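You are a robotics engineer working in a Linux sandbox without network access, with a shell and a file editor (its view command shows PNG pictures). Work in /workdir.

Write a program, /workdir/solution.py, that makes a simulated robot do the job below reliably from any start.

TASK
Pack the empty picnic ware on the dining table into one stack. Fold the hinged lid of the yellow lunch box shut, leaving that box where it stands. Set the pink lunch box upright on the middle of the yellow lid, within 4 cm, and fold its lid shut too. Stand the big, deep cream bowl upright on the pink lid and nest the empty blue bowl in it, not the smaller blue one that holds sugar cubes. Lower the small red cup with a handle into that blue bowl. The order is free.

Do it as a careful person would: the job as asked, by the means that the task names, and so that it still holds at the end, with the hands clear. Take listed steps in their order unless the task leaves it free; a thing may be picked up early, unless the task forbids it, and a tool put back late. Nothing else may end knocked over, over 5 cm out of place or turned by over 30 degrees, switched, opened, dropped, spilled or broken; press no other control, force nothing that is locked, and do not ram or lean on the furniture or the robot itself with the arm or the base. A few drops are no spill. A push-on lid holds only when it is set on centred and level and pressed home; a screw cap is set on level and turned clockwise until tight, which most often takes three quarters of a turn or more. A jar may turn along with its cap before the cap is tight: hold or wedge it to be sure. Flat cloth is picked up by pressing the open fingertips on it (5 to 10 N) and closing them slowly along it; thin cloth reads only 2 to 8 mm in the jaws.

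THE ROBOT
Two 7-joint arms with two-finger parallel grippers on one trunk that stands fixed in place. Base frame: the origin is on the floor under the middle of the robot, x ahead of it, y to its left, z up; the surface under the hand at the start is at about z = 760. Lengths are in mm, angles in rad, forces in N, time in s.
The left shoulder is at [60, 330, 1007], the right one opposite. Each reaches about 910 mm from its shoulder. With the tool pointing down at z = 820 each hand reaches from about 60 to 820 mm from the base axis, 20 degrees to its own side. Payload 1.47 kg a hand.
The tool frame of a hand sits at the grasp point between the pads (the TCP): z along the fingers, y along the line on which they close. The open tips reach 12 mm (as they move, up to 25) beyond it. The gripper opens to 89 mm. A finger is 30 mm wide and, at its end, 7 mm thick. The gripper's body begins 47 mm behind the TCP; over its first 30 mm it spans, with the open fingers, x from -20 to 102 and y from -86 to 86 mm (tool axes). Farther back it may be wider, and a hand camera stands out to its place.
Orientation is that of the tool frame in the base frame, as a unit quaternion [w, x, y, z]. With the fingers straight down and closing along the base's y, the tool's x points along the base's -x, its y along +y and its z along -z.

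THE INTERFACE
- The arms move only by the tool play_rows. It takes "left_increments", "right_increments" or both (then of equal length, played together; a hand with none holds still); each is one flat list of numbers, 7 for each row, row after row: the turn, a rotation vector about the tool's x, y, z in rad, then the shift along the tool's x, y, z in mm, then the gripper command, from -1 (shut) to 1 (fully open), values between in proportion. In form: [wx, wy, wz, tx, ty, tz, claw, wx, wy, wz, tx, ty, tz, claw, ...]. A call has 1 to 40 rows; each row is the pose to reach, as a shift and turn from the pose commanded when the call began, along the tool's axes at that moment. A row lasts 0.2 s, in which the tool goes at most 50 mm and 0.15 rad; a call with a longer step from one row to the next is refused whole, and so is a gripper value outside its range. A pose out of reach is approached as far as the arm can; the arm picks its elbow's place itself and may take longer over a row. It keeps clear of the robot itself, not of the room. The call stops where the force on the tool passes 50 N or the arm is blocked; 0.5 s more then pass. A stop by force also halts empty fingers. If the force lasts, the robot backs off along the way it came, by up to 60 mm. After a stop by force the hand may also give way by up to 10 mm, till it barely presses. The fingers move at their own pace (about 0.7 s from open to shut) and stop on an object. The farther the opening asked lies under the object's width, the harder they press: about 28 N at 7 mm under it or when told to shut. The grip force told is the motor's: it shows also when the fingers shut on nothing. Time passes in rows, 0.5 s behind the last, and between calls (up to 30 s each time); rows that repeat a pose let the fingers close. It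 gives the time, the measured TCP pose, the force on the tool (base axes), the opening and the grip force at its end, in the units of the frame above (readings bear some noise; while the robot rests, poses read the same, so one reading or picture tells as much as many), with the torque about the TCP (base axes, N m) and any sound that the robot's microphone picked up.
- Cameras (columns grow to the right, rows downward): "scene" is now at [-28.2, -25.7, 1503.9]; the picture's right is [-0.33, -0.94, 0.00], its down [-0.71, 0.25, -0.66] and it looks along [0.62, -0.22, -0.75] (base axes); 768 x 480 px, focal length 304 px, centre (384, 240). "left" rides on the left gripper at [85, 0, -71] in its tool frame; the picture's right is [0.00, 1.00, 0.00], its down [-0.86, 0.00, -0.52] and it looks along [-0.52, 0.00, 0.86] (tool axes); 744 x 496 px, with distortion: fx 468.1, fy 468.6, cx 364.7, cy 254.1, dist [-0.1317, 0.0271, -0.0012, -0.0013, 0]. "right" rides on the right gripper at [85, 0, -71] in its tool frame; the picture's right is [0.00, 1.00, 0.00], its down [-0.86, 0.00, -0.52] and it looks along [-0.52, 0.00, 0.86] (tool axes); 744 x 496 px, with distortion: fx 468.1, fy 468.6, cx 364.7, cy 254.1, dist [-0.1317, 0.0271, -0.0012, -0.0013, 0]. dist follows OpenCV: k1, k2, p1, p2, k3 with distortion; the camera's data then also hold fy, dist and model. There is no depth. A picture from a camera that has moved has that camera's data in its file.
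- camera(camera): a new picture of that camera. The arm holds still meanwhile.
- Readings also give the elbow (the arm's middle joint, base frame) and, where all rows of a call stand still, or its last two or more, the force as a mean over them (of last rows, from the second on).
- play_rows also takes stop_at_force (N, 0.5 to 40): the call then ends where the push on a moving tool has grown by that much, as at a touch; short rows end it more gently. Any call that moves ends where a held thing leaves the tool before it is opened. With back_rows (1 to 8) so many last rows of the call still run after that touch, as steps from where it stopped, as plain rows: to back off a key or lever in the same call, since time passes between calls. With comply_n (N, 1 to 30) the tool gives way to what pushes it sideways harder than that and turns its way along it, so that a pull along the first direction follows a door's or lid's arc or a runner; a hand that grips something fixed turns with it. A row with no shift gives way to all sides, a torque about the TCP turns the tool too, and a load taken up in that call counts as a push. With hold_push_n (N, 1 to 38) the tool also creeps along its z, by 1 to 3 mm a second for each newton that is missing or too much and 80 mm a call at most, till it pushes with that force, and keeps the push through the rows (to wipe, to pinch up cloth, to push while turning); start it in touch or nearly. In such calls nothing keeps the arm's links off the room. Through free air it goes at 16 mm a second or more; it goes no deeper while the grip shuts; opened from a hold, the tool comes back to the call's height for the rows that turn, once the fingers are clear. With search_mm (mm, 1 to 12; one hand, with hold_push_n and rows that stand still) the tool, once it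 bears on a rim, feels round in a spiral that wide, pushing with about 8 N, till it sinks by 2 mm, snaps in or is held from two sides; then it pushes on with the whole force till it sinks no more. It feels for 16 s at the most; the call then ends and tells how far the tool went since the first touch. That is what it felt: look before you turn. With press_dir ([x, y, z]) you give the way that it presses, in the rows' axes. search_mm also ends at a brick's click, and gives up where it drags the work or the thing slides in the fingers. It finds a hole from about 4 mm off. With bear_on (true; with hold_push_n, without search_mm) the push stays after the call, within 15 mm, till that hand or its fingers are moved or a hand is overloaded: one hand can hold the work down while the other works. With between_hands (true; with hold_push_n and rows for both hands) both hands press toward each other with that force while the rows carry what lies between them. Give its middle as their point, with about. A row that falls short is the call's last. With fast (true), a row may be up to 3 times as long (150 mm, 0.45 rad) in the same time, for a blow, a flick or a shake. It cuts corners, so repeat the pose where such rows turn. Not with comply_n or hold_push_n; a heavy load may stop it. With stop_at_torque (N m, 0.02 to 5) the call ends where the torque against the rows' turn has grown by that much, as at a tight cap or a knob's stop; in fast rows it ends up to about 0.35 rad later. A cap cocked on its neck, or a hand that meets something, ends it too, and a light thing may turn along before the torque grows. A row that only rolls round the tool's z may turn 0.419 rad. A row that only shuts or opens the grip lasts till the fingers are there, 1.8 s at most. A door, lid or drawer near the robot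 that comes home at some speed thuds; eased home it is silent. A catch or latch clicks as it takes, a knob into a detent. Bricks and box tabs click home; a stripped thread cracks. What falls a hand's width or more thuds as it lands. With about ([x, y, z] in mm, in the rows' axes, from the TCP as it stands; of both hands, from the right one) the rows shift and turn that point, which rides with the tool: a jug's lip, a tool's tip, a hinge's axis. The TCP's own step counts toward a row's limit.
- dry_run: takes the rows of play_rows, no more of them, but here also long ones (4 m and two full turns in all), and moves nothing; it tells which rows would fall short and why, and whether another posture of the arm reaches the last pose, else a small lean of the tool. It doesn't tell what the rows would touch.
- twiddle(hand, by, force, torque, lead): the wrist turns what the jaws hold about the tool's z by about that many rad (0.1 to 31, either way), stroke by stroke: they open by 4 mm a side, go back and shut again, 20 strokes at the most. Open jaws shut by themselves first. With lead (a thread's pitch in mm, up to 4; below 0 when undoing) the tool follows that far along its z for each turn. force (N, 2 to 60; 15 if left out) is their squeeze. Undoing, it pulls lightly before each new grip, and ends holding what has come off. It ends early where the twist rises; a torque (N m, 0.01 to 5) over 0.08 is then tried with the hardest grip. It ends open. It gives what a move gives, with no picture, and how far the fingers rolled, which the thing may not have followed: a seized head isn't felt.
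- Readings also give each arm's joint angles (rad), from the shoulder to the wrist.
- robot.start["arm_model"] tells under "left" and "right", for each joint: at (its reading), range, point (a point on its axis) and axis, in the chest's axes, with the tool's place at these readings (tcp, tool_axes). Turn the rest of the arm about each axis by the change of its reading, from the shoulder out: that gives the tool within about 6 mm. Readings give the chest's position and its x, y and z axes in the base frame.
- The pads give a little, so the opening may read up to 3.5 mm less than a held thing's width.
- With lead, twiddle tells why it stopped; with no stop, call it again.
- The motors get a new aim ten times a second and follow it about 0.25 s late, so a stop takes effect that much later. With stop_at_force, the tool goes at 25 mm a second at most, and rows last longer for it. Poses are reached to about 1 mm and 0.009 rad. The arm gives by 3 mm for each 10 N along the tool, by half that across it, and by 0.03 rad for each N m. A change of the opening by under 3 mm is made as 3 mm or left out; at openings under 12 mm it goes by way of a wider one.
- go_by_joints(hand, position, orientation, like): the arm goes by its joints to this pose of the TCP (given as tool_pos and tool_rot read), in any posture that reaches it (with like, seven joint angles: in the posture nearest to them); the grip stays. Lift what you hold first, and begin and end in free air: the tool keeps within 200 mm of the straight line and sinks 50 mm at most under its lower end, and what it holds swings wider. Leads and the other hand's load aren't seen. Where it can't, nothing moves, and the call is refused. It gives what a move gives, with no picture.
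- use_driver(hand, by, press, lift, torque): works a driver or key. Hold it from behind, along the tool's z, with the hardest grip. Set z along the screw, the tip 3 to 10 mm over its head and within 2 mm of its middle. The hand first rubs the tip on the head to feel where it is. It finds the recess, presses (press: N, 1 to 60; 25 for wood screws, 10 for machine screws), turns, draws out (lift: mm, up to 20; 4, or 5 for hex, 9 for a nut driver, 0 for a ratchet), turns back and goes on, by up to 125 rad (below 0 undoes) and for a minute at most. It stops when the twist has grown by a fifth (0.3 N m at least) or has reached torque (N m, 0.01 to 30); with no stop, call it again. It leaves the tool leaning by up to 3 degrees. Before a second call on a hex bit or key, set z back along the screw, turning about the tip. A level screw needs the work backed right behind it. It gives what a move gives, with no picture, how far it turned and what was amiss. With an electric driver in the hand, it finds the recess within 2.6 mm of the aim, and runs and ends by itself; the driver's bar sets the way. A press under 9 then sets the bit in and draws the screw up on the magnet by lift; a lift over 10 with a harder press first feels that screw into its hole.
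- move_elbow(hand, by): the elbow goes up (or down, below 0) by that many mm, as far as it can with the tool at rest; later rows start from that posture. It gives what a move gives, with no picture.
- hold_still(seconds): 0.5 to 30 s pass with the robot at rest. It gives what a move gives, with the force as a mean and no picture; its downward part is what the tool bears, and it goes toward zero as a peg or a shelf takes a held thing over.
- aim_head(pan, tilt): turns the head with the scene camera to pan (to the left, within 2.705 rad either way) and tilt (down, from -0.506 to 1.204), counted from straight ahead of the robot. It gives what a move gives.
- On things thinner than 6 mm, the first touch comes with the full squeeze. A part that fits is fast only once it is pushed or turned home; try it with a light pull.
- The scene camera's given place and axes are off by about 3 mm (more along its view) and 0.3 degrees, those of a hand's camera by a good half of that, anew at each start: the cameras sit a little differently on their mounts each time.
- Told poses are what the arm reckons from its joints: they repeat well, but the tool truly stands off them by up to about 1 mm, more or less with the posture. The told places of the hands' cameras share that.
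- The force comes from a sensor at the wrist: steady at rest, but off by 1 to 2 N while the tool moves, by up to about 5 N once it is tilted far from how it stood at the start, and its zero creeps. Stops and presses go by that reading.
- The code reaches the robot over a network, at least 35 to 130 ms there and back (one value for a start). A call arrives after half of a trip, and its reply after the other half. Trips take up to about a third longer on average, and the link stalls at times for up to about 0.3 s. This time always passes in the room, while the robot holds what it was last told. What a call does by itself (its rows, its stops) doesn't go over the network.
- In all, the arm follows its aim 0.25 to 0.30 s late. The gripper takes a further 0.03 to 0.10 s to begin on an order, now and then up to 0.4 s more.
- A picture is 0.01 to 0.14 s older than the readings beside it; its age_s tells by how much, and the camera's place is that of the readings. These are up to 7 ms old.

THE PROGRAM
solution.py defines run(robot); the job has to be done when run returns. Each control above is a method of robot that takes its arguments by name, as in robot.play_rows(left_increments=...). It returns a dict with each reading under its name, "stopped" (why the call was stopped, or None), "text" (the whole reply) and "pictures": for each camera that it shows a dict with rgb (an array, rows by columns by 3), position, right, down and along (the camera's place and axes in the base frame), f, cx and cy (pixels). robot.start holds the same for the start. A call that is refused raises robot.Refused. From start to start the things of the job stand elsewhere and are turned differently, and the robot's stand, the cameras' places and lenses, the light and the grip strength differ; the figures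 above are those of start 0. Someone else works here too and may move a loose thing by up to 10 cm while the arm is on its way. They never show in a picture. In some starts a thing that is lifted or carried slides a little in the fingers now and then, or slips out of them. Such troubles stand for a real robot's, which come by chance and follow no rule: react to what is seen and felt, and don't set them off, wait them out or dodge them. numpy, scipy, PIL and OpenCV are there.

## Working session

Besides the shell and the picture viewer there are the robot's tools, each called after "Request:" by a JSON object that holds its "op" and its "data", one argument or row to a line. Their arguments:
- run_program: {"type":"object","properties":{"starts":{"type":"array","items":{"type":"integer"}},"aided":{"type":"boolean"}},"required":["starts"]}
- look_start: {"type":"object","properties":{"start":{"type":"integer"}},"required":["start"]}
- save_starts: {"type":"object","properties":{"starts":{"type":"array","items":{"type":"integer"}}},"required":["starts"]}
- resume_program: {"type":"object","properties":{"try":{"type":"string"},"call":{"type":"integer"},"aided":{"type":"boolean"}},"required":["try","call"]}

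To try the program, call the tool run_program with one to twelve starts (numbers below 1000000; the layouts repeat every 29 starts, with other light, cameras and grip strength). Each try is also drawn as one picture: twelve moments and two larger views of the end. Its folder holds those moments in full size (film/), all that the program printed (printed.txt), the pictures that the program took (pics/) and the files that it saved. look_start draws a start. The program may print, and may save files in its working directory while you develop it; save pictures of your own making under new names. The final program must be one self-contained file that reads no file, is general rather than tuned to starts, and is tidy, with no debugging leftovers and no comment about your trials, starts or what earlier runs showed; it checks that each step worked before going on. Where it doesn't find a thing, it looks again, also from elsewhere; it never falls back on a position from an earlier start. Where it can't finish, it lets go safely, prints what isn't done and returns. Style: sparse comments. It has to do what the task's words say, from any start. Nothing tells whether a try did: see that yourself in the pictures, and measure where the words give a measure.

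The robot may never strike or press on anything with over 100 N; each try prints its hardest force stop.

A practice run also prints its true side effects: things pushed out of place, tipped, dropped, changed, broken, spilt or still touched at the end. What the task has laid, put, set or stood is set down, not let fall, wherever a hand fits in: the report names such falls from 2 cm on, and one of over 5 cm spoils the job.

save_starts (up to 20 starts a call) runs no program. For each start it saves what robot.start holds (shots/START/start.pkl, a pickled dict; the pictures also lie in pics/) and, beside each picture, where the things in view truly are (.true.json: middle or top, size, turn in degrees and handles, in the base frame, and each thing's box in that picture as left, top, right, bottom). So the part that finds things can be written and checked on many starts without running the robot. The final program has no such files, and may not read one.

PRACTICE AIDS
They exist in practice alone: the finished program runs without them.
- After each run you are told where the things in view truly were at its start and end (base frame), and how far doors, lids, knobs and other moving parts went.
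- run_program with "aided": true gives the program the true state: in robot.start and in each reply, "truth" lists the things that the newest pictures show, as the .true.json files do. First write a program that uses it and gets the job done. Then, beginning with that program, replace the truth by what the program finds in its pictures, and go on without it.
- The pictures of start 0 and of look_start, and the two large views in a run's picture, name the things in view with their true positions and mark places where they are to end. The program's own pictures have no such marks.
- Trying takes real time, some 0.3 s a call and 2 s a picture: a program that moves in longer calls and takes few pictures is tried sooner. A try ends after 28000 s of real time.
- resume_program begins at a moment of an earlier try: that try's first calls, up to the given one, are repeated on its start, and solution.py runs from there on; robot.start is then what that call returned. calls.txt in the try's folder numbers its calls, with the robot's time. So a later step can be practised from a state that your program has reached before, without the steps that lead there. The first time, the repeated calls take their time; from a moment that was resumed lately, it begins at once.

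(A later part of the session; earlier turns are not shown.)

```bash
cd /workdir && wc -l src/*.py && cat src/30_motion.py src/40_plan.py
```

```text
  215 src/10_shapes.py
  319 src/20_sight.py
  123 src/30_motion.py
  232 src/40_plan.py
   56 src/45_load.py
  330 src/50_job.py
 1275 total
# ---------------------------------------------------------------- moving

DOWN = np.diag([-1.0, 1.0, -1.0])
WIDE = 88.8
WRIST_BACK, WRIST_ASIDE = 247.0, 76.0


class Trouble(Exception):
    """A step went otherwise than planned."""


class Hand:
    def __init__(self, rig, name):
        self.rig, self.name = rig, name
        self.side = 1 if name == "left" else -1
        self.shoulder = np.array([60.0, 330.0 * self.side, 1007.0])
        self.opening = self.gap
        outward, lean = heading(rad(122) * self.side), rad(21)
        fingers = -Z * np.cos(lean) - outward * np.sin(lean)
        self.rest = pose([310, 500 * self.side, 1190], axes_from(fingers, np.cross(fingers, outward)))

    def reading(self, key):
        return self.rig.state[f"{self.name}_{key}"]

    @property
    def T(self):
        return pose(self.reading("tool_pos"), Rotation.from_quat(np.roll(self.reading("tool_rot"), -1)).as_matrix())

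    @property
    def gap(self):
        return self.reading("finger_gap")

    def wrist(self, T):
        back = apply(T, -WRIST_BACK * Z)
        home = self.shoulder - back
        return back + WRIST_ASIDE * unit(home - T[:3, 2] * (home @ T[:3, 2]))

    def roll(self, T):
        """The tool's heading, unwrapped into the wrist's range, and how far it is from that range's ends."""
        _, _, z, w = Rotation.from_matrix(T[:3, :3] @ DOWN).as_quat()
        bearing = azimuth(apply(T, -WRIST_BACK * Z) - self.shoulder)
        wound = self.side * (2 * np.arctan2(z, w) - bearing) % (2 * np.pi)
        return bearing + self.side * wound, np.pi - abs(wound - np.pi)

    def hulls(self, for_own_camera):
        """Convex pieces of the arm that may hide things from a camera."""
        T = self.T
        pieces = finger_blocks(self.gap) + linkage_blocks(self.gap) + ([] if for_own_camera else body_blocks())
        joints = [apply(T, -WRIST_BACK * Z), self.wrist(T), np.array(self.reading("elbow")), self.shoulder]
        ball = 60 * np.vstack([circle(1, 0, 8), circle(0.7, 0.7, 6), circle(0.7, -0.7, 6)])
        links = [] if for_own_camera else [np.vstack([a + ball, b + ball]) for a, b in zip(joints, joints[1:])]
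        return [apply(T, corners) for corners in pieces] + links

    def path(self, waypoints, step, turn):
        """Poses through the waypoints. Heading and lean are blended apart, so that a load stays level."""
        knots = []
        for T in waypoints:
            yaw, _ = self.roll(T)
            knots.append(np.r_[T[:3, 3], yaw, rotvec(rot(-yaw * Z) @ T[:3, :3] @ DOWN)[:2]])
        poses = []
        for a, b in zip(knots, knots[1:]):
            count = int(max(np.linalg.norm(b[:3] - a[:3]) / step, np.linalg.norm(b[3:] - a[3:]) / turn)) + 1
            for k in np.linspace(a, b, count + 1)[1:]:
                poses.append(pose(k[:3], rot(k[3] * Z) @ rot([k[4], k[5], 0]) @ DOWN))
        return poses

    def rows(self, poses):
        back = np.linalg.inv(self.T)
        claw = np.clip(2 * self.opening / WIDE - 1, -1, 1)
        rows, spin = [], np.array([0.0, 0.0, 0.0, 1.0])
        for step in (back @ T for T in poses):
            quaternion = Rotation.from_matrix(step[:3, :3]).as_quat()
            spin = quaternion if quaternion @ spin > 0 else -quaternion  # turns beyond pi don't wrap
            sine = max(np.linalg.norm(spin[:3]), 1e-9)
            rows += [*(2 * np.arctan2(sine, spin[3]) * spin[:3] / sine), *step[:3, 3], claw]
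        return {f"{self.name}_increments": [float(value) for value in rows]}

    def move(self, *waypoints, step=30, turn=0.12, **options):
        """Gives the reason if the move was stopped."""
        poses = self.path([self.T, *waypoints], step, turn)
        for first in range(0, len(poses), 40):
            reply = self.rig.call("play_rows", **self.rows(poses[first:first + 40]), **options)
            if reply["stopped"]:
                return reply["stopped"]
        return None

    def reaches(self, *waypoints):
        poses = self.path([self.T, *waypoints], 140, 0.4)
        try:
            return "short" not in self.rig.robot.dry_run(**self.rows(poses[:40]))["text"]
        except self.rig.robot.Refused:
            return False

    def grip(self, opening):
        self.opening = opening
        self.rig.call("play_rows", **self.rows([self.T]))


class Rig:
    def __init__(self, robot):
        self.robot, self.state = robot, dict(robot.start)
        self.hands = [Hand(self, "left"), Hand(self, "right")]
        self.gains = {camera: colour_gains(self.view(camera, np.ones(3))) for camera in robot.start["pictures"]}
        self.clicks = 0

    def call(self, control, **arguments):
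        try:
            reply = getattr(self.robot, control)(**arguments)
        except self.robot.Refused as refusal:
            raise Trouble(f"{control} was refused: {refusal}") from refusal
        self.state.update(reply)
        self.clicks += "click" in reply["text"]
        return reply

    def view(self, camera, gains):
        arms = [hull for hand in self.hands for hull in hand.hulls(hand.name == camera)]
        return View(self.state["pictures"][camera], gains, arms)

    def look(self, camera):
        self.call("camera", camera=camera)
        return self.view(camera, self.gains[camera])


# ---------------------------------------------------------------- planning

STACK = ("yellow", "pink", "cream", "blue", "cup")
SEAT = {"yellow": BOX_TOP, "pink": BOX_TOP, "cream": 5.0, "blue": 5.0}
HOVER = 110.0
CRUISE = TABLE + 300
CUP_WIDTHS = (46, 63)
LANE = {"pink": 190.0, "cream": 150.0, "blue": 140.0, "cup": 90.0}
TOO_COSTLY = 400.0


@dataclass(frozen=True, eq=False)
class Grasp:
    """T is the tool's pose in the thing's frame."""
    T: np.ndarray
    opening: float
    release: float
    widths: tuple
    cost: float = 0.0


def wall_grasp(rim, outward, flare, depth, facing, pitch=0.0):
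    fingers = -Z * np.cos(flare) - outward * np.sin(flare)
    axes = axes_from(fingers, facing * outward) @ rot(pitch * Y)
    return pose(rim + axes[:, 2] * (depth - 25), axes)


def side_grasp(up, over_handle, pitch, facing):
    """Across a lying cup, with one finger above its handle and both just past its axis."""
    fingers = -Z * np.cos(pitch) - heading(up * (over_handle + np.pi / 2)) * np.sin(pitch)
    T = pose(39 * Z, axes_from(fingers, facing * heading(up * over_handle)))
    return Grasp(backed(T, 22 - (11 - 15 * abs(np.cos(pitch))) / np.sin(pitch)), 72, 70, CUP_WIDTHS)


def grasps(thing):
    if thing.name == "pink":
        return [Grasp(wall_grasp([along, end * (BOX_HALF_LENGTH - 1), BOX_RIM], end * Y, rad(7), 30, facing, pitch),
                      36, 22, (1, 12), cost + 12 * pitch ** 2)
                for end in (-1, 1) for facing in (-1, 1) for along, cost in ((-24, 0), (-8, 2))
                for pitch in rad([-20, 0, 20])]
    turns = np.linspace(0, 2 * np.pi, 24, endpoint=False)
    if thing.name in BOWLS:
        bowl = BOWLS[thing.name]
        depth, release = (30, 22) if thing.name == "cream" else (21, 13)
        return [Grasp(wall_grasp((bowl["radius"] - 2) * heading(turn) + bowl["height"] * Z, heading(turn),
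                                 bowl["flare"], depth, facing), 36, release, (1, 14))
                for turn in turns for facing in (-1, 1)]
    if thing.lying:
        return [side_grasp(np.sign(thing.T[2, 1]), rad(over_handle), rad(pitch), facing)
                for over_handle in (27, 34, 42) for pitch in (30, 38, 45, 52, 65, 81, 95, 110) for facing in (-1, 1)]
    return [Grasp(backed(pose(39 * Z, axes_from(-Z, heading(turn)) @ rot(pitch * Y)), 8), 80, 70, CUP_WIDTHS,
                  3 * (pitch - 0.4) ** 2)
            for turn in turns for pitch in rad([-30, -15, 0, 15, 30, 38])]


def seat(support):
    """The middle of the place on which the next thing is to stand."""
    return apply(support.T, SEAT[support.name] * Z)


def goals(name, support):
    """Poses in which the thing may stand on its support."""
    if name == "pink":
        turns = azimuth(support.T[:3, 0]) + np.array([0, np.pi])
    else:
        turns = np.linspace(0, 2 * np.pi, 18, endpoint=False)
    room_for_handle = pose(-9 * X if name == "cup" else 0 * X)
    return [pose(seat(support), rot(turn * Z)) @ room_for_handle for turn in turns]


@lru_cache
def gripper_points(gap):
    """The fingers, and all that lies behind them."""
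    return np.vstack(finger_blocks(gap, 16)), np.vstack(linkage_blocks(gap, 20) + body_blocks(25))


def arm_points(hand, T, gap, fingers=True):
    tips, rest = gripper_points(round(gap))
    wrist = hand.wrist(T) + 55 * np.vstack([circle(1, 0, 8), circle(0.7, -0.7, 6), [-Z]])
    return np.vstack([apply(T, np.vstack([tips, rest]) if fingers else rest), wrist])


def clearance(points, things):
    return min([points[:, 2].min() - TABLE] + [thing.distance(points) for thing in things])


def crowding(room, ample=24.0):
    return (5 * max(1 - room / ample, 0)) ** 2 + TOO_COSTLY * (room < 1)


def strain(hand, T):
    """Grows as a pose nears the limits of the arm."""
    stretch = np.linalg.norm(hand.wrist(T) - hand.shoulder)
    _, spare_roll = hand.roll(T)
    lean = np.arccos(np.clip(-T[2, 2], -1, 1))
    across = -hand.side * T[1, 3]
    before_trunk = 60 - apply(T, -WRIST_BACK * Z) @ [1, hand.side, 0]
    excess = np.array([(stretch - 560) / 20, (270 - stretch) / 20, (1.1 - spare_roll) / 0.2, (lean - 0.6) / 0.1,
                       (across - 100) / 100, before_trunk / 15])
    impossible = not 190 < stretch < 640 or spare_roll < 0.35 or lean > 1.05
    return (np.maximum(excess, 0) ** 2).sum() + TOO_COSTLY * impossible + 2 * (stretch / 600) ** 2


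def seen_free(points, views):
    """1 for each point behind which some view shows bare table or ware."""
    free = 0.0
    for view in views:
        pixels, _ = view.project(points)
        known = np.maximum(view.read(view.paint["wood"], pixels), view.read(view.paint["ware"], pixels))
        free = np.maximum(free, known * view.read(view.open, pixels))
    return free


def blindness(points, thing, views):
    """Grows as low parts of the arm come where other things may stand, most so off the lane from robot to thing."""
    low = points[points[:, 2] < TABLE + 280]
    doubt = 1 - seen_free(low, views)
    lane = np.linspace(0.4, 1, 12)[:, None] * thing.middle[:2]
    astray = np.linalg.norm(low[:, None, :2] - lane, axis=2).min(1) - LANE[thing.name]
    return 15 * doubt.sum() / len(points) + ((doubt * np.maximum(astray, 0)).max() / 12) ** 2


def bare_spots(thing, others, views):
    """Places on the table before the robot that have room for the thing."""
    radius = 160 if thing.name in BOXES else 110
    disc = np.vstack([circle(radius * share, 0, 16) for share in (0.3, 0.65, 1)])
    spots = [spot for spot in np.unique(block((390, 600), (-320, 400), (TABLE, TABLE), 50), axis=0)
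             if seen_free(spot + disc, views).mean() > 0.92 and clearance(spot + disc + 40 * Z, others) > 25]
    return sorted(spots, key=lambda spot: apart(spot, np.array([430, 100, 0])))


def upright_places(thing, spots):
    spots = [spot for spot in spots if thing.lying or apart(spot, thing.at) > 80]
    return [pose(spot, rot(turn * Z)) for spot in spots[:3] for turn in np.arange(8) * np.pi / 4]


def lying_places(hands, cup, spots):
    """Poses of a lying cup from which a hand can stand it up."""
    up = np.sign(cup.T[2, 1])
    righting = [side_grasp(up, rad(34), rad(45), facing).T for facing in (-1, 1)]
    places = [replace(cup, T=pose(spot, rot(turn * Z) @ CUP_LYING[int(up > 0)])).resting_on(TABLE).T
              for spot in spots for turn in np.pi + np.linspace(-1.2, 1.2, 5)]
    return [place for place in places if min(strain(hand, place @ T) for hand in hands for T in righting) < 3][:20]


def pick_cost(hand, thing, grasp, others, views):
    T = thing.T @ grasp.T
    cost = grasp.cost + strain(hand, T) + strain(hand, backed(T, HOVER)) / 2
    if cost < TOO_COSTLY:
        tips = np.vstack([apply(T, gripper_points(round(gap))[0]) for gap in (grasp.opening, grasp.widths[1] - 6)])
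        own = min(thing.distance(tips, ("lid", "handle")), thing.distance(arm_points(hand, T, grasp.opening, False)))
        way_in = np.vstack([arm_points(hand, backed(T, back), grasp.opening) for back in (0, HOVER / 2, HOVER)])
        cost += crowding(own, 12) + crowding(clearance(way_in, others)) + blindness(way_in, thing, views)
    return cost


def put_cost(hand, name, grasp, goal, others):
    T = goal @ grasp.T
    cost = strain(hand, T) + strain(hand, shifted(T, 90 * Z)) / 2
    if cost < TOO_COSTLY:
        cost += crowding(clearance(arm_points(hand, T, grasp.release, name != "blue"), others), 14)
    return cost


def transfers(hand, thing, ways, others, views):
    """The plans that suit a hand best, each as cost, hand, grasp, place and support."""
    picks = [(pick_cost(hand, thing, grasp, others, views), grasp) for grasp in grasps(thing)]
    picks.sort(key=lambda pick: pick[0])
    for places, support, detour in ways:
        plans = []
        for cost, grasp in picks:
            if cost > TOO_COSTLY or len(plans) > 16:
                break
            start, _ = hand.roll(thing.T @ grasp.T)
            costs = [put_cost(hand, thing.name, grasp, place, others) + (hand.roll(place @ grasp.T)[0] - start) ** 2 / 4
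                     for place in places]
            if costs and min(costs) < TOO_COSTLY:
                plans.append((cost + min(costs) + detour, hand, grasp, places[np.argmin(costs)], support))
        yield from sorted(plans, key=lambda plan: plan[0])[:5]


def raised(T, height, slope):
    """A pose higher up and, for far places, nearer to the robot, where the view has shown free air."""
    rise = max(height - T[2, 3], 0)
    out = T[:3, 3] * FLAT
    return shifted(T, rise * Z - unit(out) * np.clip(np.linalg.norm(out) - 500, 0, slope * rise))


def best_route(hand, target, things, load=None):
    """Waypoints to the target, no higher than needed. The load is given in the tool's frame."""
    start = hand.T
    carried = load.points() if load else np.zeros((0, 3))
    carried = np.vstack([carried, (carried + np.roll(carried, 1, 0)) / 2])

    def room(T):
        return clearance(np.vstack([arm_points(hand, T, max(hand.gap, hand.opening)), apply(T, carried)]), things)

    lowest = TABLE + 100 + start[2, 3] - apply(start, carried)[:, 2].min() if load else CRUISE
    wanted = min(20, room(start) - 2, room(target) - 2)
    best, least = None, np.inf
    for height in max(lowest, min(start[2, 3], target[2, 3]), target[2, 3] * bool(load)) + np.arange(0, 200, 30):
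        for slope in (0.8, 0.4, 0.0):
            route = [raised(start, height, slope), raised(target, height, slope), target]
            cost = (height - lowest) / 60 + 4 * (0.8 - slope)
            if cost < least:
                poses = hand.path([start, *route], 22, 0.2)
                cost += 3 * max(wanted - min(map(room, poses)), 0) + max(strain(hand, T) for T in poses) / 5
            if cost < least:
                best, least = route, cost
    return best


def lid_sweep(box, aside, facing):
    """Poses of shut fingers that push the lid over, from behind it to above its catch."""
    axes = box.T[:3, :3] @ axes_from(-Z, facing * Y)
    spots = [HINGE + rot(-angle * Y) @ [115, aside, 30] - 15 * X for angle in np.arange(box.lid + 0.21, 0.38, -0.1)]
    spots.append([48, 0, BOX_TOP + 22])
    return [pose(apply(box.T, spot + tip_reach(0) * Z), axes) for spot in np.array(spots)]


def best_sweep(hands, box, others):
    options = []
    for hand in hands:
        for aside in (0, -45, 45):
            for facing in (-1, 1):
                poses = lid_sweep(box, aside, facing)
                room = min(clearance(arm_points(hand, T, 0), others) for T in poses[::3] + poses[-1:])
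                cost = max(strain(hand, T) for T in poses) + crowding(room) + abs(aside) / 30 + (facing > 0)
                options.append((cost, hand, aside, facing))
    return min(options, key=lambda option: option[0])[1:]
```

```bash
cd /workdir && cat src/45_load.py src/50_job.py
```

```text
# ---------------------------------------------------------------- a thing in a hand

class Load:
    def __init__(self, hand, thing, grasp):
        self.hand, self.grasp, self.name = hand, grasp, thing.name
        self.in_tool = replace(thing, T=np.linalg.inv(grasp.T))
        self.in_sight = True

    @property
    def in_room(self):
        return replace(self.in_tool, T=self.hand.T @ self.in_tool.T)

    @property
    def gone(self):
        return self.hand.gap < self.grasp.widths[0]

    @property
    def loose(self):
        tool = np.linalg.inv(self.in_tool.T)
        slide = np.linalg.norm(tool[:3, 3] - self.grasp.T[:3, 3])
        if self.name in BOWLS:
            slide = tool[2, 3] - self.grasp.T[2, 3]
        turn = np.linalg.norm(tool[2, :3] - self.grasp.T[2, :3])
        return not self.in_sight or slide > 12 or turn > rad(20 if self.name == "cup" else 10)

    def slid_poses(self):
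        """Where the thing may be once it has slid along the fingers and sagged about their tips."""
        now, T = self.in_room, self.hand.T
        tips = apply(T, 20 * Z)
        sag = unit(np.cross(Z, now.middle - tips))
        return [replace(now, T=turn_about(tips, rad(angle) * sag) @ shifted(now.T, slide * T[:3, 2]))
                for slide in (0, 12, 24) for angle in (0, 12, 24)]

    def look(self):
        """Finds how the thing sits in the fingers. Gives the views, blind where it hangs."""
        views = [self.hand.rig.look(camera) for camera in (self.hand.name, "scene")]
        found = fit(self.in_room, views, IN_HAND, 12)
        if found.match < 0.75:
            rivals = [fit(guess, views, IN_HAND, 16) for guess in self.slid_poses()]
            if found.match < 0.45:
                rivals.append(fit(self.in_room, views, LOOSE, 25))
            rival = max(rivals, key=lambda thing: thing.match)
            found = rival if rival.match > found.match + 0.08 else found
        self.in_sight = found.match > 0.4
        if self.in_sight:
            self.in_tool = replace(found, T=np.linalg.inv(self.hand.T) @ found.T)
        return [view.past([self.in_room]) for view in views]

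    def seated(self, place):
        """The tool's pose at which the thing stands in this place."""
        if self.name in BOWLS:
            planned = place @ self.grasp.T @ self.in_tool.T
            place = pose(place[:3, 3], axes_from(place[:3, 2], planned[:3, 1]))
        return place @ np.linalg.inv(self.in_tool.T)


# ---------------------------------------------------------------- the job

SURE = {"yellow": 0.72, "pink": 0.72, "cream": 0.72, "blue": 0.75, "cup": 0.66}
LIKELY = {"yellow": 0.45, "pink": 0.45, "cream": 0.45, "blue": 0.62, "cup": 0.45}
FAIR = {name: (SURE[name] + LIKELY[name]) / 2 for name in STACK}
LOOKOUTS = ((260, -60), (-260, 60), (60, -100), (-60, 100), (420, -150), (-420, 150))
TRIES = 8


def shift_between(a, b):
    """How far the body of a thing lies from where it was."""
    if a.name in BOWLS:
        return np.linalg.norm(a.at - b.at) + 80 * np.linalg.norm(a.T[:3, 2] - b.T[:3, 2])
    body = PARTS[a.name][0].points
    return np.linalg.norm(apply(a.T, body) - apply(b.T, body), axis=1).max() + 100 * (abs(a.lid - b.lid) > rad(15))


class Job:
    def __init__(self, robot):
        self.rig = Rig(robot)
        self.hands = self.rig.hands
        self.things = {}
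        self.mistaken = []
        self.latched = set()
        self.set_aside = set()
        self.overview = []

    def others(self, name):
        return [thing for thing in self.things.values() if thing.name != name]

    def below(self, name):
        return STACK[STACK.index(name) - 1]

    # Looking

    def recognise(self, name, views):
        known = self.things.get(name)
        earlier = [thing for thing in self.others(name) if STACK.index(thing.name) < STACK.index(name)]
        in_line = [thing for thing in self.others(name) if known and apart(thing.at, known.at) < 60]
        on_top = [thing for thing in in_line if thing not in earlier and thing.stands_over(known)]
        around = [thing for thing in earlier if thing.name in BOWLS and (thing in in_line or thing.at[2] > TABLE + 30)]
        views = [view.past(on_top, around) for view in views]
        found = [fit(known, views)] if known else []
        if not found or found[0].match < SURE[name]:
            uncovered = [thing for thing in earlier if not any(other.stands_over(thing) for other in earlier)]
            floors = [(seat(thing), 120 if thing.name in BOXES else 50) for thing in uncovered
                      if seat(thing)[2] > TABLE + 30]
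            found = ranked(found + search(name, views, [(TABLE * Z, 900)] + floors))
        found = [thing for thing in found if thing.match > SURE[name]
                 or all(other.name != name or apart(other.at, thing.at) > 40 for other in self.mistaken)]
        if found and not on_top:
            askew = fit(found[0], views, LOOSE, 14)
            found = [askew] if askew.match > found[0].match + 0.1 else found
        return found[0] if found and found[0].match > LIKELY[name] else None

    def survey(self):
        """Looks at all things from the top down. What still bears its load is where it was."""
        with suppress(Trouble):
            self.park()
        self.overview = [self.rig.look(camera) for camera in ("scene", "left", "right")]
        for name, above in reversed(list(zip(STACK, STACK[1:] + (None,)))):
            if not (above and self.is_stacked(above)):
                self.note(name, self.recognise(name, self.overview))

    def note(self, name, thing):
        self.things.pop(name, None)
        if thing:
            self.things[name] = thing
            if thing.lid > rad(15):
                self.latched.discard(name)

    def match(self, name):
        return self.things[name].match if name in self.things else 0.0

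    def need(self, *names):
        """Looks from other places for things that the survey didn't show well."""
        for name in names:
            for y, turn in LOOKOUTS:
                if self.match(name) < FAIR[name]:
                    hand = self.hands[y < 0]
                    self.park(but=hand)
                    self.travel(hand, pose([470, y, 1170], rot(rad(turn) * Z) @ DOWN))
                    found = self.recognise(name, [self.rig.look(hand.name), self.rig.look("scene")])
                    if found and found.match > self.match(name):
                        self.note(name, found)
            if name not in self.things:
                raise Trouble(f"{name} is not to be seen")

    def unmoved(self, name, hand):
        """Looks again from close by."""
        before = self.things[name]
        views = [self.rig.look(hand.name)]
        now = fit(before, views)
        if now.match < SURE[name]:
            now = self.recognise(name, views + [self.rig.look("scene")])
        stayed = now and shift_between(before, now) < 14
        if not now or stayed and now.match < FAIR[name]:
            self.mistaken.append(self.things.pop(name))
            raise Trouble(f"{name} isn't where it seemed to be")
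        self.note(name, now)
        return stayed

    # Moving about

    def travel(self, hand, target):
        stop = hand.move(*best_route(hand, target, self.others(None)), step=34, turn=0.13)
        if stop or np.linalg.norm(hand.T[:3, 3] - target[:3, 3]) > 8:
            raise Trouble(f"the {hand.name} hand didn't get through: {stop or 'out of reach'}")

    def park(self, but=None):
        for hand in self.hands:
            if hand is not but and np.abs(hand.T - hand.rest).max() > 5:
                self.travel(hand, hand.rest)

    def feel(self, hand, target, force=4.0, step=5):
        """Goes toward the target till something is touched. Gives the distance that is left."""
        hand.move(target, step=step, stop_at_force=force)
        return np.linalg.norm(hand.T[:3, 3] - target[:3, 3])

    # Lids

    def shut(self, name):
        self.need(name)
        for _ in range(4):
            hand, aside, facing = best_sweep(self.hands, self.things[name], self.others(name))
            self.park(but=hand)
            hand.opening = 0
            self.travel(hand, backed(lid_sweep(self.things[name], aside, facing)[0], 70))
            if self.unmoved(name, hand):
                break
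        else:
            raise Trouble(f"{name} doesn't keep its place")
        clicks = self.rig.clicks
        *sweep, over_catch = lid_sweep(self.things[name], aside, facing)
        if sweep and (self.feel(hand, sweep[0], step=8) > 5 or hand.move(*sweep[1:], step=15)):
            hand.move(backed(hand.T, 70))
            raise Trouble(f"something is in the way of the {name} lid")
        self.feel(hand, over_catch, 6)
        self.feel(hand, backed(over_catch, -28), 3, 3)
        for force in (10, 17, 24, 31, 38):
            if self.rig.clicks == clicks:
                self.rig.call("play_rows", **hand.rows([hand.T] * 8), hold_push_n=force)
        self.things[name] = replace(self.things[name], lid=0.0)
        hand.move(backed(over_catch, 30), step=15)
        if self.rig.clicks > clicks:
            self.latched.add(name)

    # Carrying

    def plan(self, name, support):
        """Where the thing is hard to stack from its place, it goes to a spare one first, with no support."""
        thing, others = self.things[name], self.others(name)
        spots = bare_spots(thing, others, self.overview)
        again = name in self.set_aside
        ways = [(goals(name, self.things[support]), support, 0),
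                (upright_places(thing, spots), None, 30 if thing.lying else TOO_COSTLY if again else 60)]
        if thing.lying:
            ways.append((lying_places(self.hands, thing, spots), None, TOO_COSTLY if again else 80))
        plans = [plan for hand in self.hands for plan in transfers(hand, thing, ways, others, self.overview)]
        for _, hand, grasp, place, onto in sorted(plans, key=lambda plan: plan[0]):
            pick, put = thing.T @ grasp.T, place @ grasp.T
            if hand.reaches(backed(pick, HOVER), pick, shifted(pick, 80 * Z), shifted(put, 90 * Z), put):
                return hand, grasp, place, onto
        raise Trouble(f"no hand can take {name}")

    def reach_for(self, name, support):
        for _ in range(5):
            plan = self.plan(name, support)
            hand, grasp, *_ = plan
            self.park(but=hand)
            hand.opening = grasp.opening
            self.travel(hand, backed(self.things[name].T @ grasp.T, HOVER))
            if self.unmoved(name, hand):
                hand.move(backed(self.things[name].T @ grasp.T, 45), step=15)
                if self.unmoved(name, hand):
                    return plan
                hand.move(backed(hand.T, HOVER - 45), step=20)
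        raise Trouble(f"{name} doesn't keep its place")

    def take(self, name, hand, grasp):
        thing = self.things[name]
        hand.move(backed(thing.T @ grasp.T, 42), step=8)
        if self.feel(hand, thing.T @ grasp.T) > 5:
            hand.move(backed(hand.T, 60), step=15)
            raise Trouble(f"the fingers met something beside {name}")
        hand.grip(0)
        if not grasp.widths[0] < hand.gap < grasp.widths[1]:
            self.let_go(hand, grasp.opening)
            raise Trouble(f"the fingers missed {name}")
        return Load(hand, thing, grasp)

    def let_go(self, hand, opening):
        hand.grip(opening)
        hand.move(backed(hand.T, 45), step=6)
        hand.move(backed(hand.T, 40), step=20)

    def watch(self, load, place, support):
        """Looks at the load, and at its support once that is near. Gives the place, moved along with the support."""
        if load.gone:
            raise Trouble(f"{load.name} slipped out")
        views = load.look()
        if not support or apart(load.in_room.at, place[:3, 3]) > 220:
            return place
        before = self.things[support]
        now = fit(before, views, reach=12)
        if now.match < 0.4:
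            now = self.recognise(support, views)
        if not now or now.match < 0.6 or support in BOXES and shift_between(before, now) < 12:
            return place
        self.things[support] = now
        return shifted(place, now.at - before.at) if support in BOWLS else now.T @ np.linalg.inv(before.T) @ place

    def over(self, load, place):
        """The tool's pose at which the load hangs just clear of all that stands at the place."""
        tops = [thing.points()[:, 2].max() for thing in self.others(load.name) if apart(thing.at, place[:3, 3]) < 60]
        bottom = replace(load.in_tool, T=place).points()[:, 2].min()
        return shifted(load.seated(place), (max(tops + [bottom]) + 40 - bottom) * Z)

    def bring(self, load, place, support=None, turn_back=False):
        """Carries the load over the place, leg by leg."""
        hand = load.hand
        for _ in range(8):
            place = self.watch(load, place, support)
            target = self.over(load, place)
            if apart(load.in_room.at, place[:3, 3]) < 30 and abs(hand.T[2, 3] - target[2, 3]) < 30:
                return place
            if load.loose and turn_back:
                raise Trouble(f"{load.name} slid in the fingers")
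            route = best_route(hand, target, self.others(load.name), load.in_tool)
            poses = hand.path([hand.T, *route], 22, 0.09)
            leg = poses if len(poses) < 13 else poses[:-8][:18]
            stop = hand.move(*leg, step=30, turn=0.13)
            if not load.gone and (stop or np.linalg.norm(hand.T[:3, 3] - leg[-1][:3, 3]) > 10):
                raise Trouble(f"the {hand.name} hand didn't get through: {stop or 'out of reach'}")
            turn_back = turn_back and apart(load.in_room.at, place[:3, 3]) > 220
        raise Trouble(f"{load.name} didn't get to its place")

    def set_down(self, load, place, support):
        hand = load.hand
        nesting = load.name == "blue" and support
        for last in (False, False, True):
            target = load.seated(place)
            if nesting:  # leaves room for the finger between the two walls
                outward = unit((target[:3, 3] - place[:3, 3]) * FLAT)
                target = turn_about(place[:3, 3], rad(3) * np.cross(outward, Z)) @ shifted(target, -2 * outward)
            above = shifted(target, (self.over(load, place)[2, 3] - target[2, 3]) * Z)
            hand.move(above, step=8, turn=0.05)
            early = self.feel(hand, shifted(target, -25 * Z), 3.5, 4) - 25
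            if load.gone:
                raise Trouble(f"{load.name} slipped out")
            if early < (22 if nesting else 10) or last:
                break
            hand.move(above, step=10)
            place = self.watch(load, place, support)
        self.things[load.name] = replace(load.in_tool, T=place)

    def put_back(self, load, origin):
        hand, pick = load.hand, origin @ load.grasp.T
        if apart(hand.T[:3, 3], pick[:3, 3]) > 10:
            with suppress(Trouble):
                self.bring(load, origin)
        if not load.gone:
            self.feel(hand, shifted(hand.T, (pick[2, 3] - 5 - hand.T[2, 3]) * Z))

    def stack(self, name):
        self.need(self.below(name), name)
        hand, grasp, place, support = self.reach_for(name, self.below(name))
        origin = self.things[name].T
        load = self.take(name, hand, grasp)
        try:
            hand.move(shifted(hand.T, 32 * Z), step=8)
            self.set_down(load, self.bring(load, place, support, turn_back=True), support)
            if not support:
                self.set_aside.add(name)
        except Trouble:
            self.put_back(load, origin)
            raise
        finally:
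            self.let_go(hand, grasp.release)

    # The whole

    def is_shut(self, name):
        return name in self.latched and name in self.things

    def is_stacked(self, name):
        thing, support = self.things.get(name), self.things.get(self.below(name))
        if not thing or not support:
            return False
        off, high, tilt = {"pink": (22, 10, 6), "cream": (25, 10, 8), "blue": (22, 16, 15), "cup": (35, 18, 30)}[name]
        place = seat(support)
        off += 12 * self.is_shut(name)
        return apart(thing.at, place) < off and abs(thing.at[2] - place[2]) < high and thing.tilt < rad(tilt)

    def steps(self):
        return [("shut the yellow lid", self.is_shut, self.shut, "yellow"),
                ("set the pink box on the yellow one", self.is_stacked, self.stack, "pink"),
                ("shut the pink lid", self.is_shut, self.shut, "pink"),
                ("stand the cream bowl on the pink lid", self.is_stacked, self.stack, "cream"),
                ("nest the blue bowl in the cream one", self.is_stacked, self.stack, "blue"),
                ("lower the cup into the blue bowl", self.is_stacked, self.stack, "cup")]

    def undone(self):
        return [(words, action, name) for words, done, action, name in self.steps() if not done(name)]

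    def work(self):
        self.rig.call("aim_head", pan=0.05, tilt=0.95)
        tried = []
        while True:
            self.survey()
            if not self.undone():
                return
            words, action, name = self.undone()[0]
            if tried.count(words) >= TRIES:
                return
            tried.append(words)
            try:
                action(name)
            except Trouble as trouble:
                print(f"{words}: {trouble}")


def run(robot):
    job = Job(robot)
    try:
        job.work()
    except Trouble as trouble:
        print(trouble)
    left = [words for words, _, _ in job.undone()]
    print("Not done: " + "; ".join(left) if left else "Done.")
```

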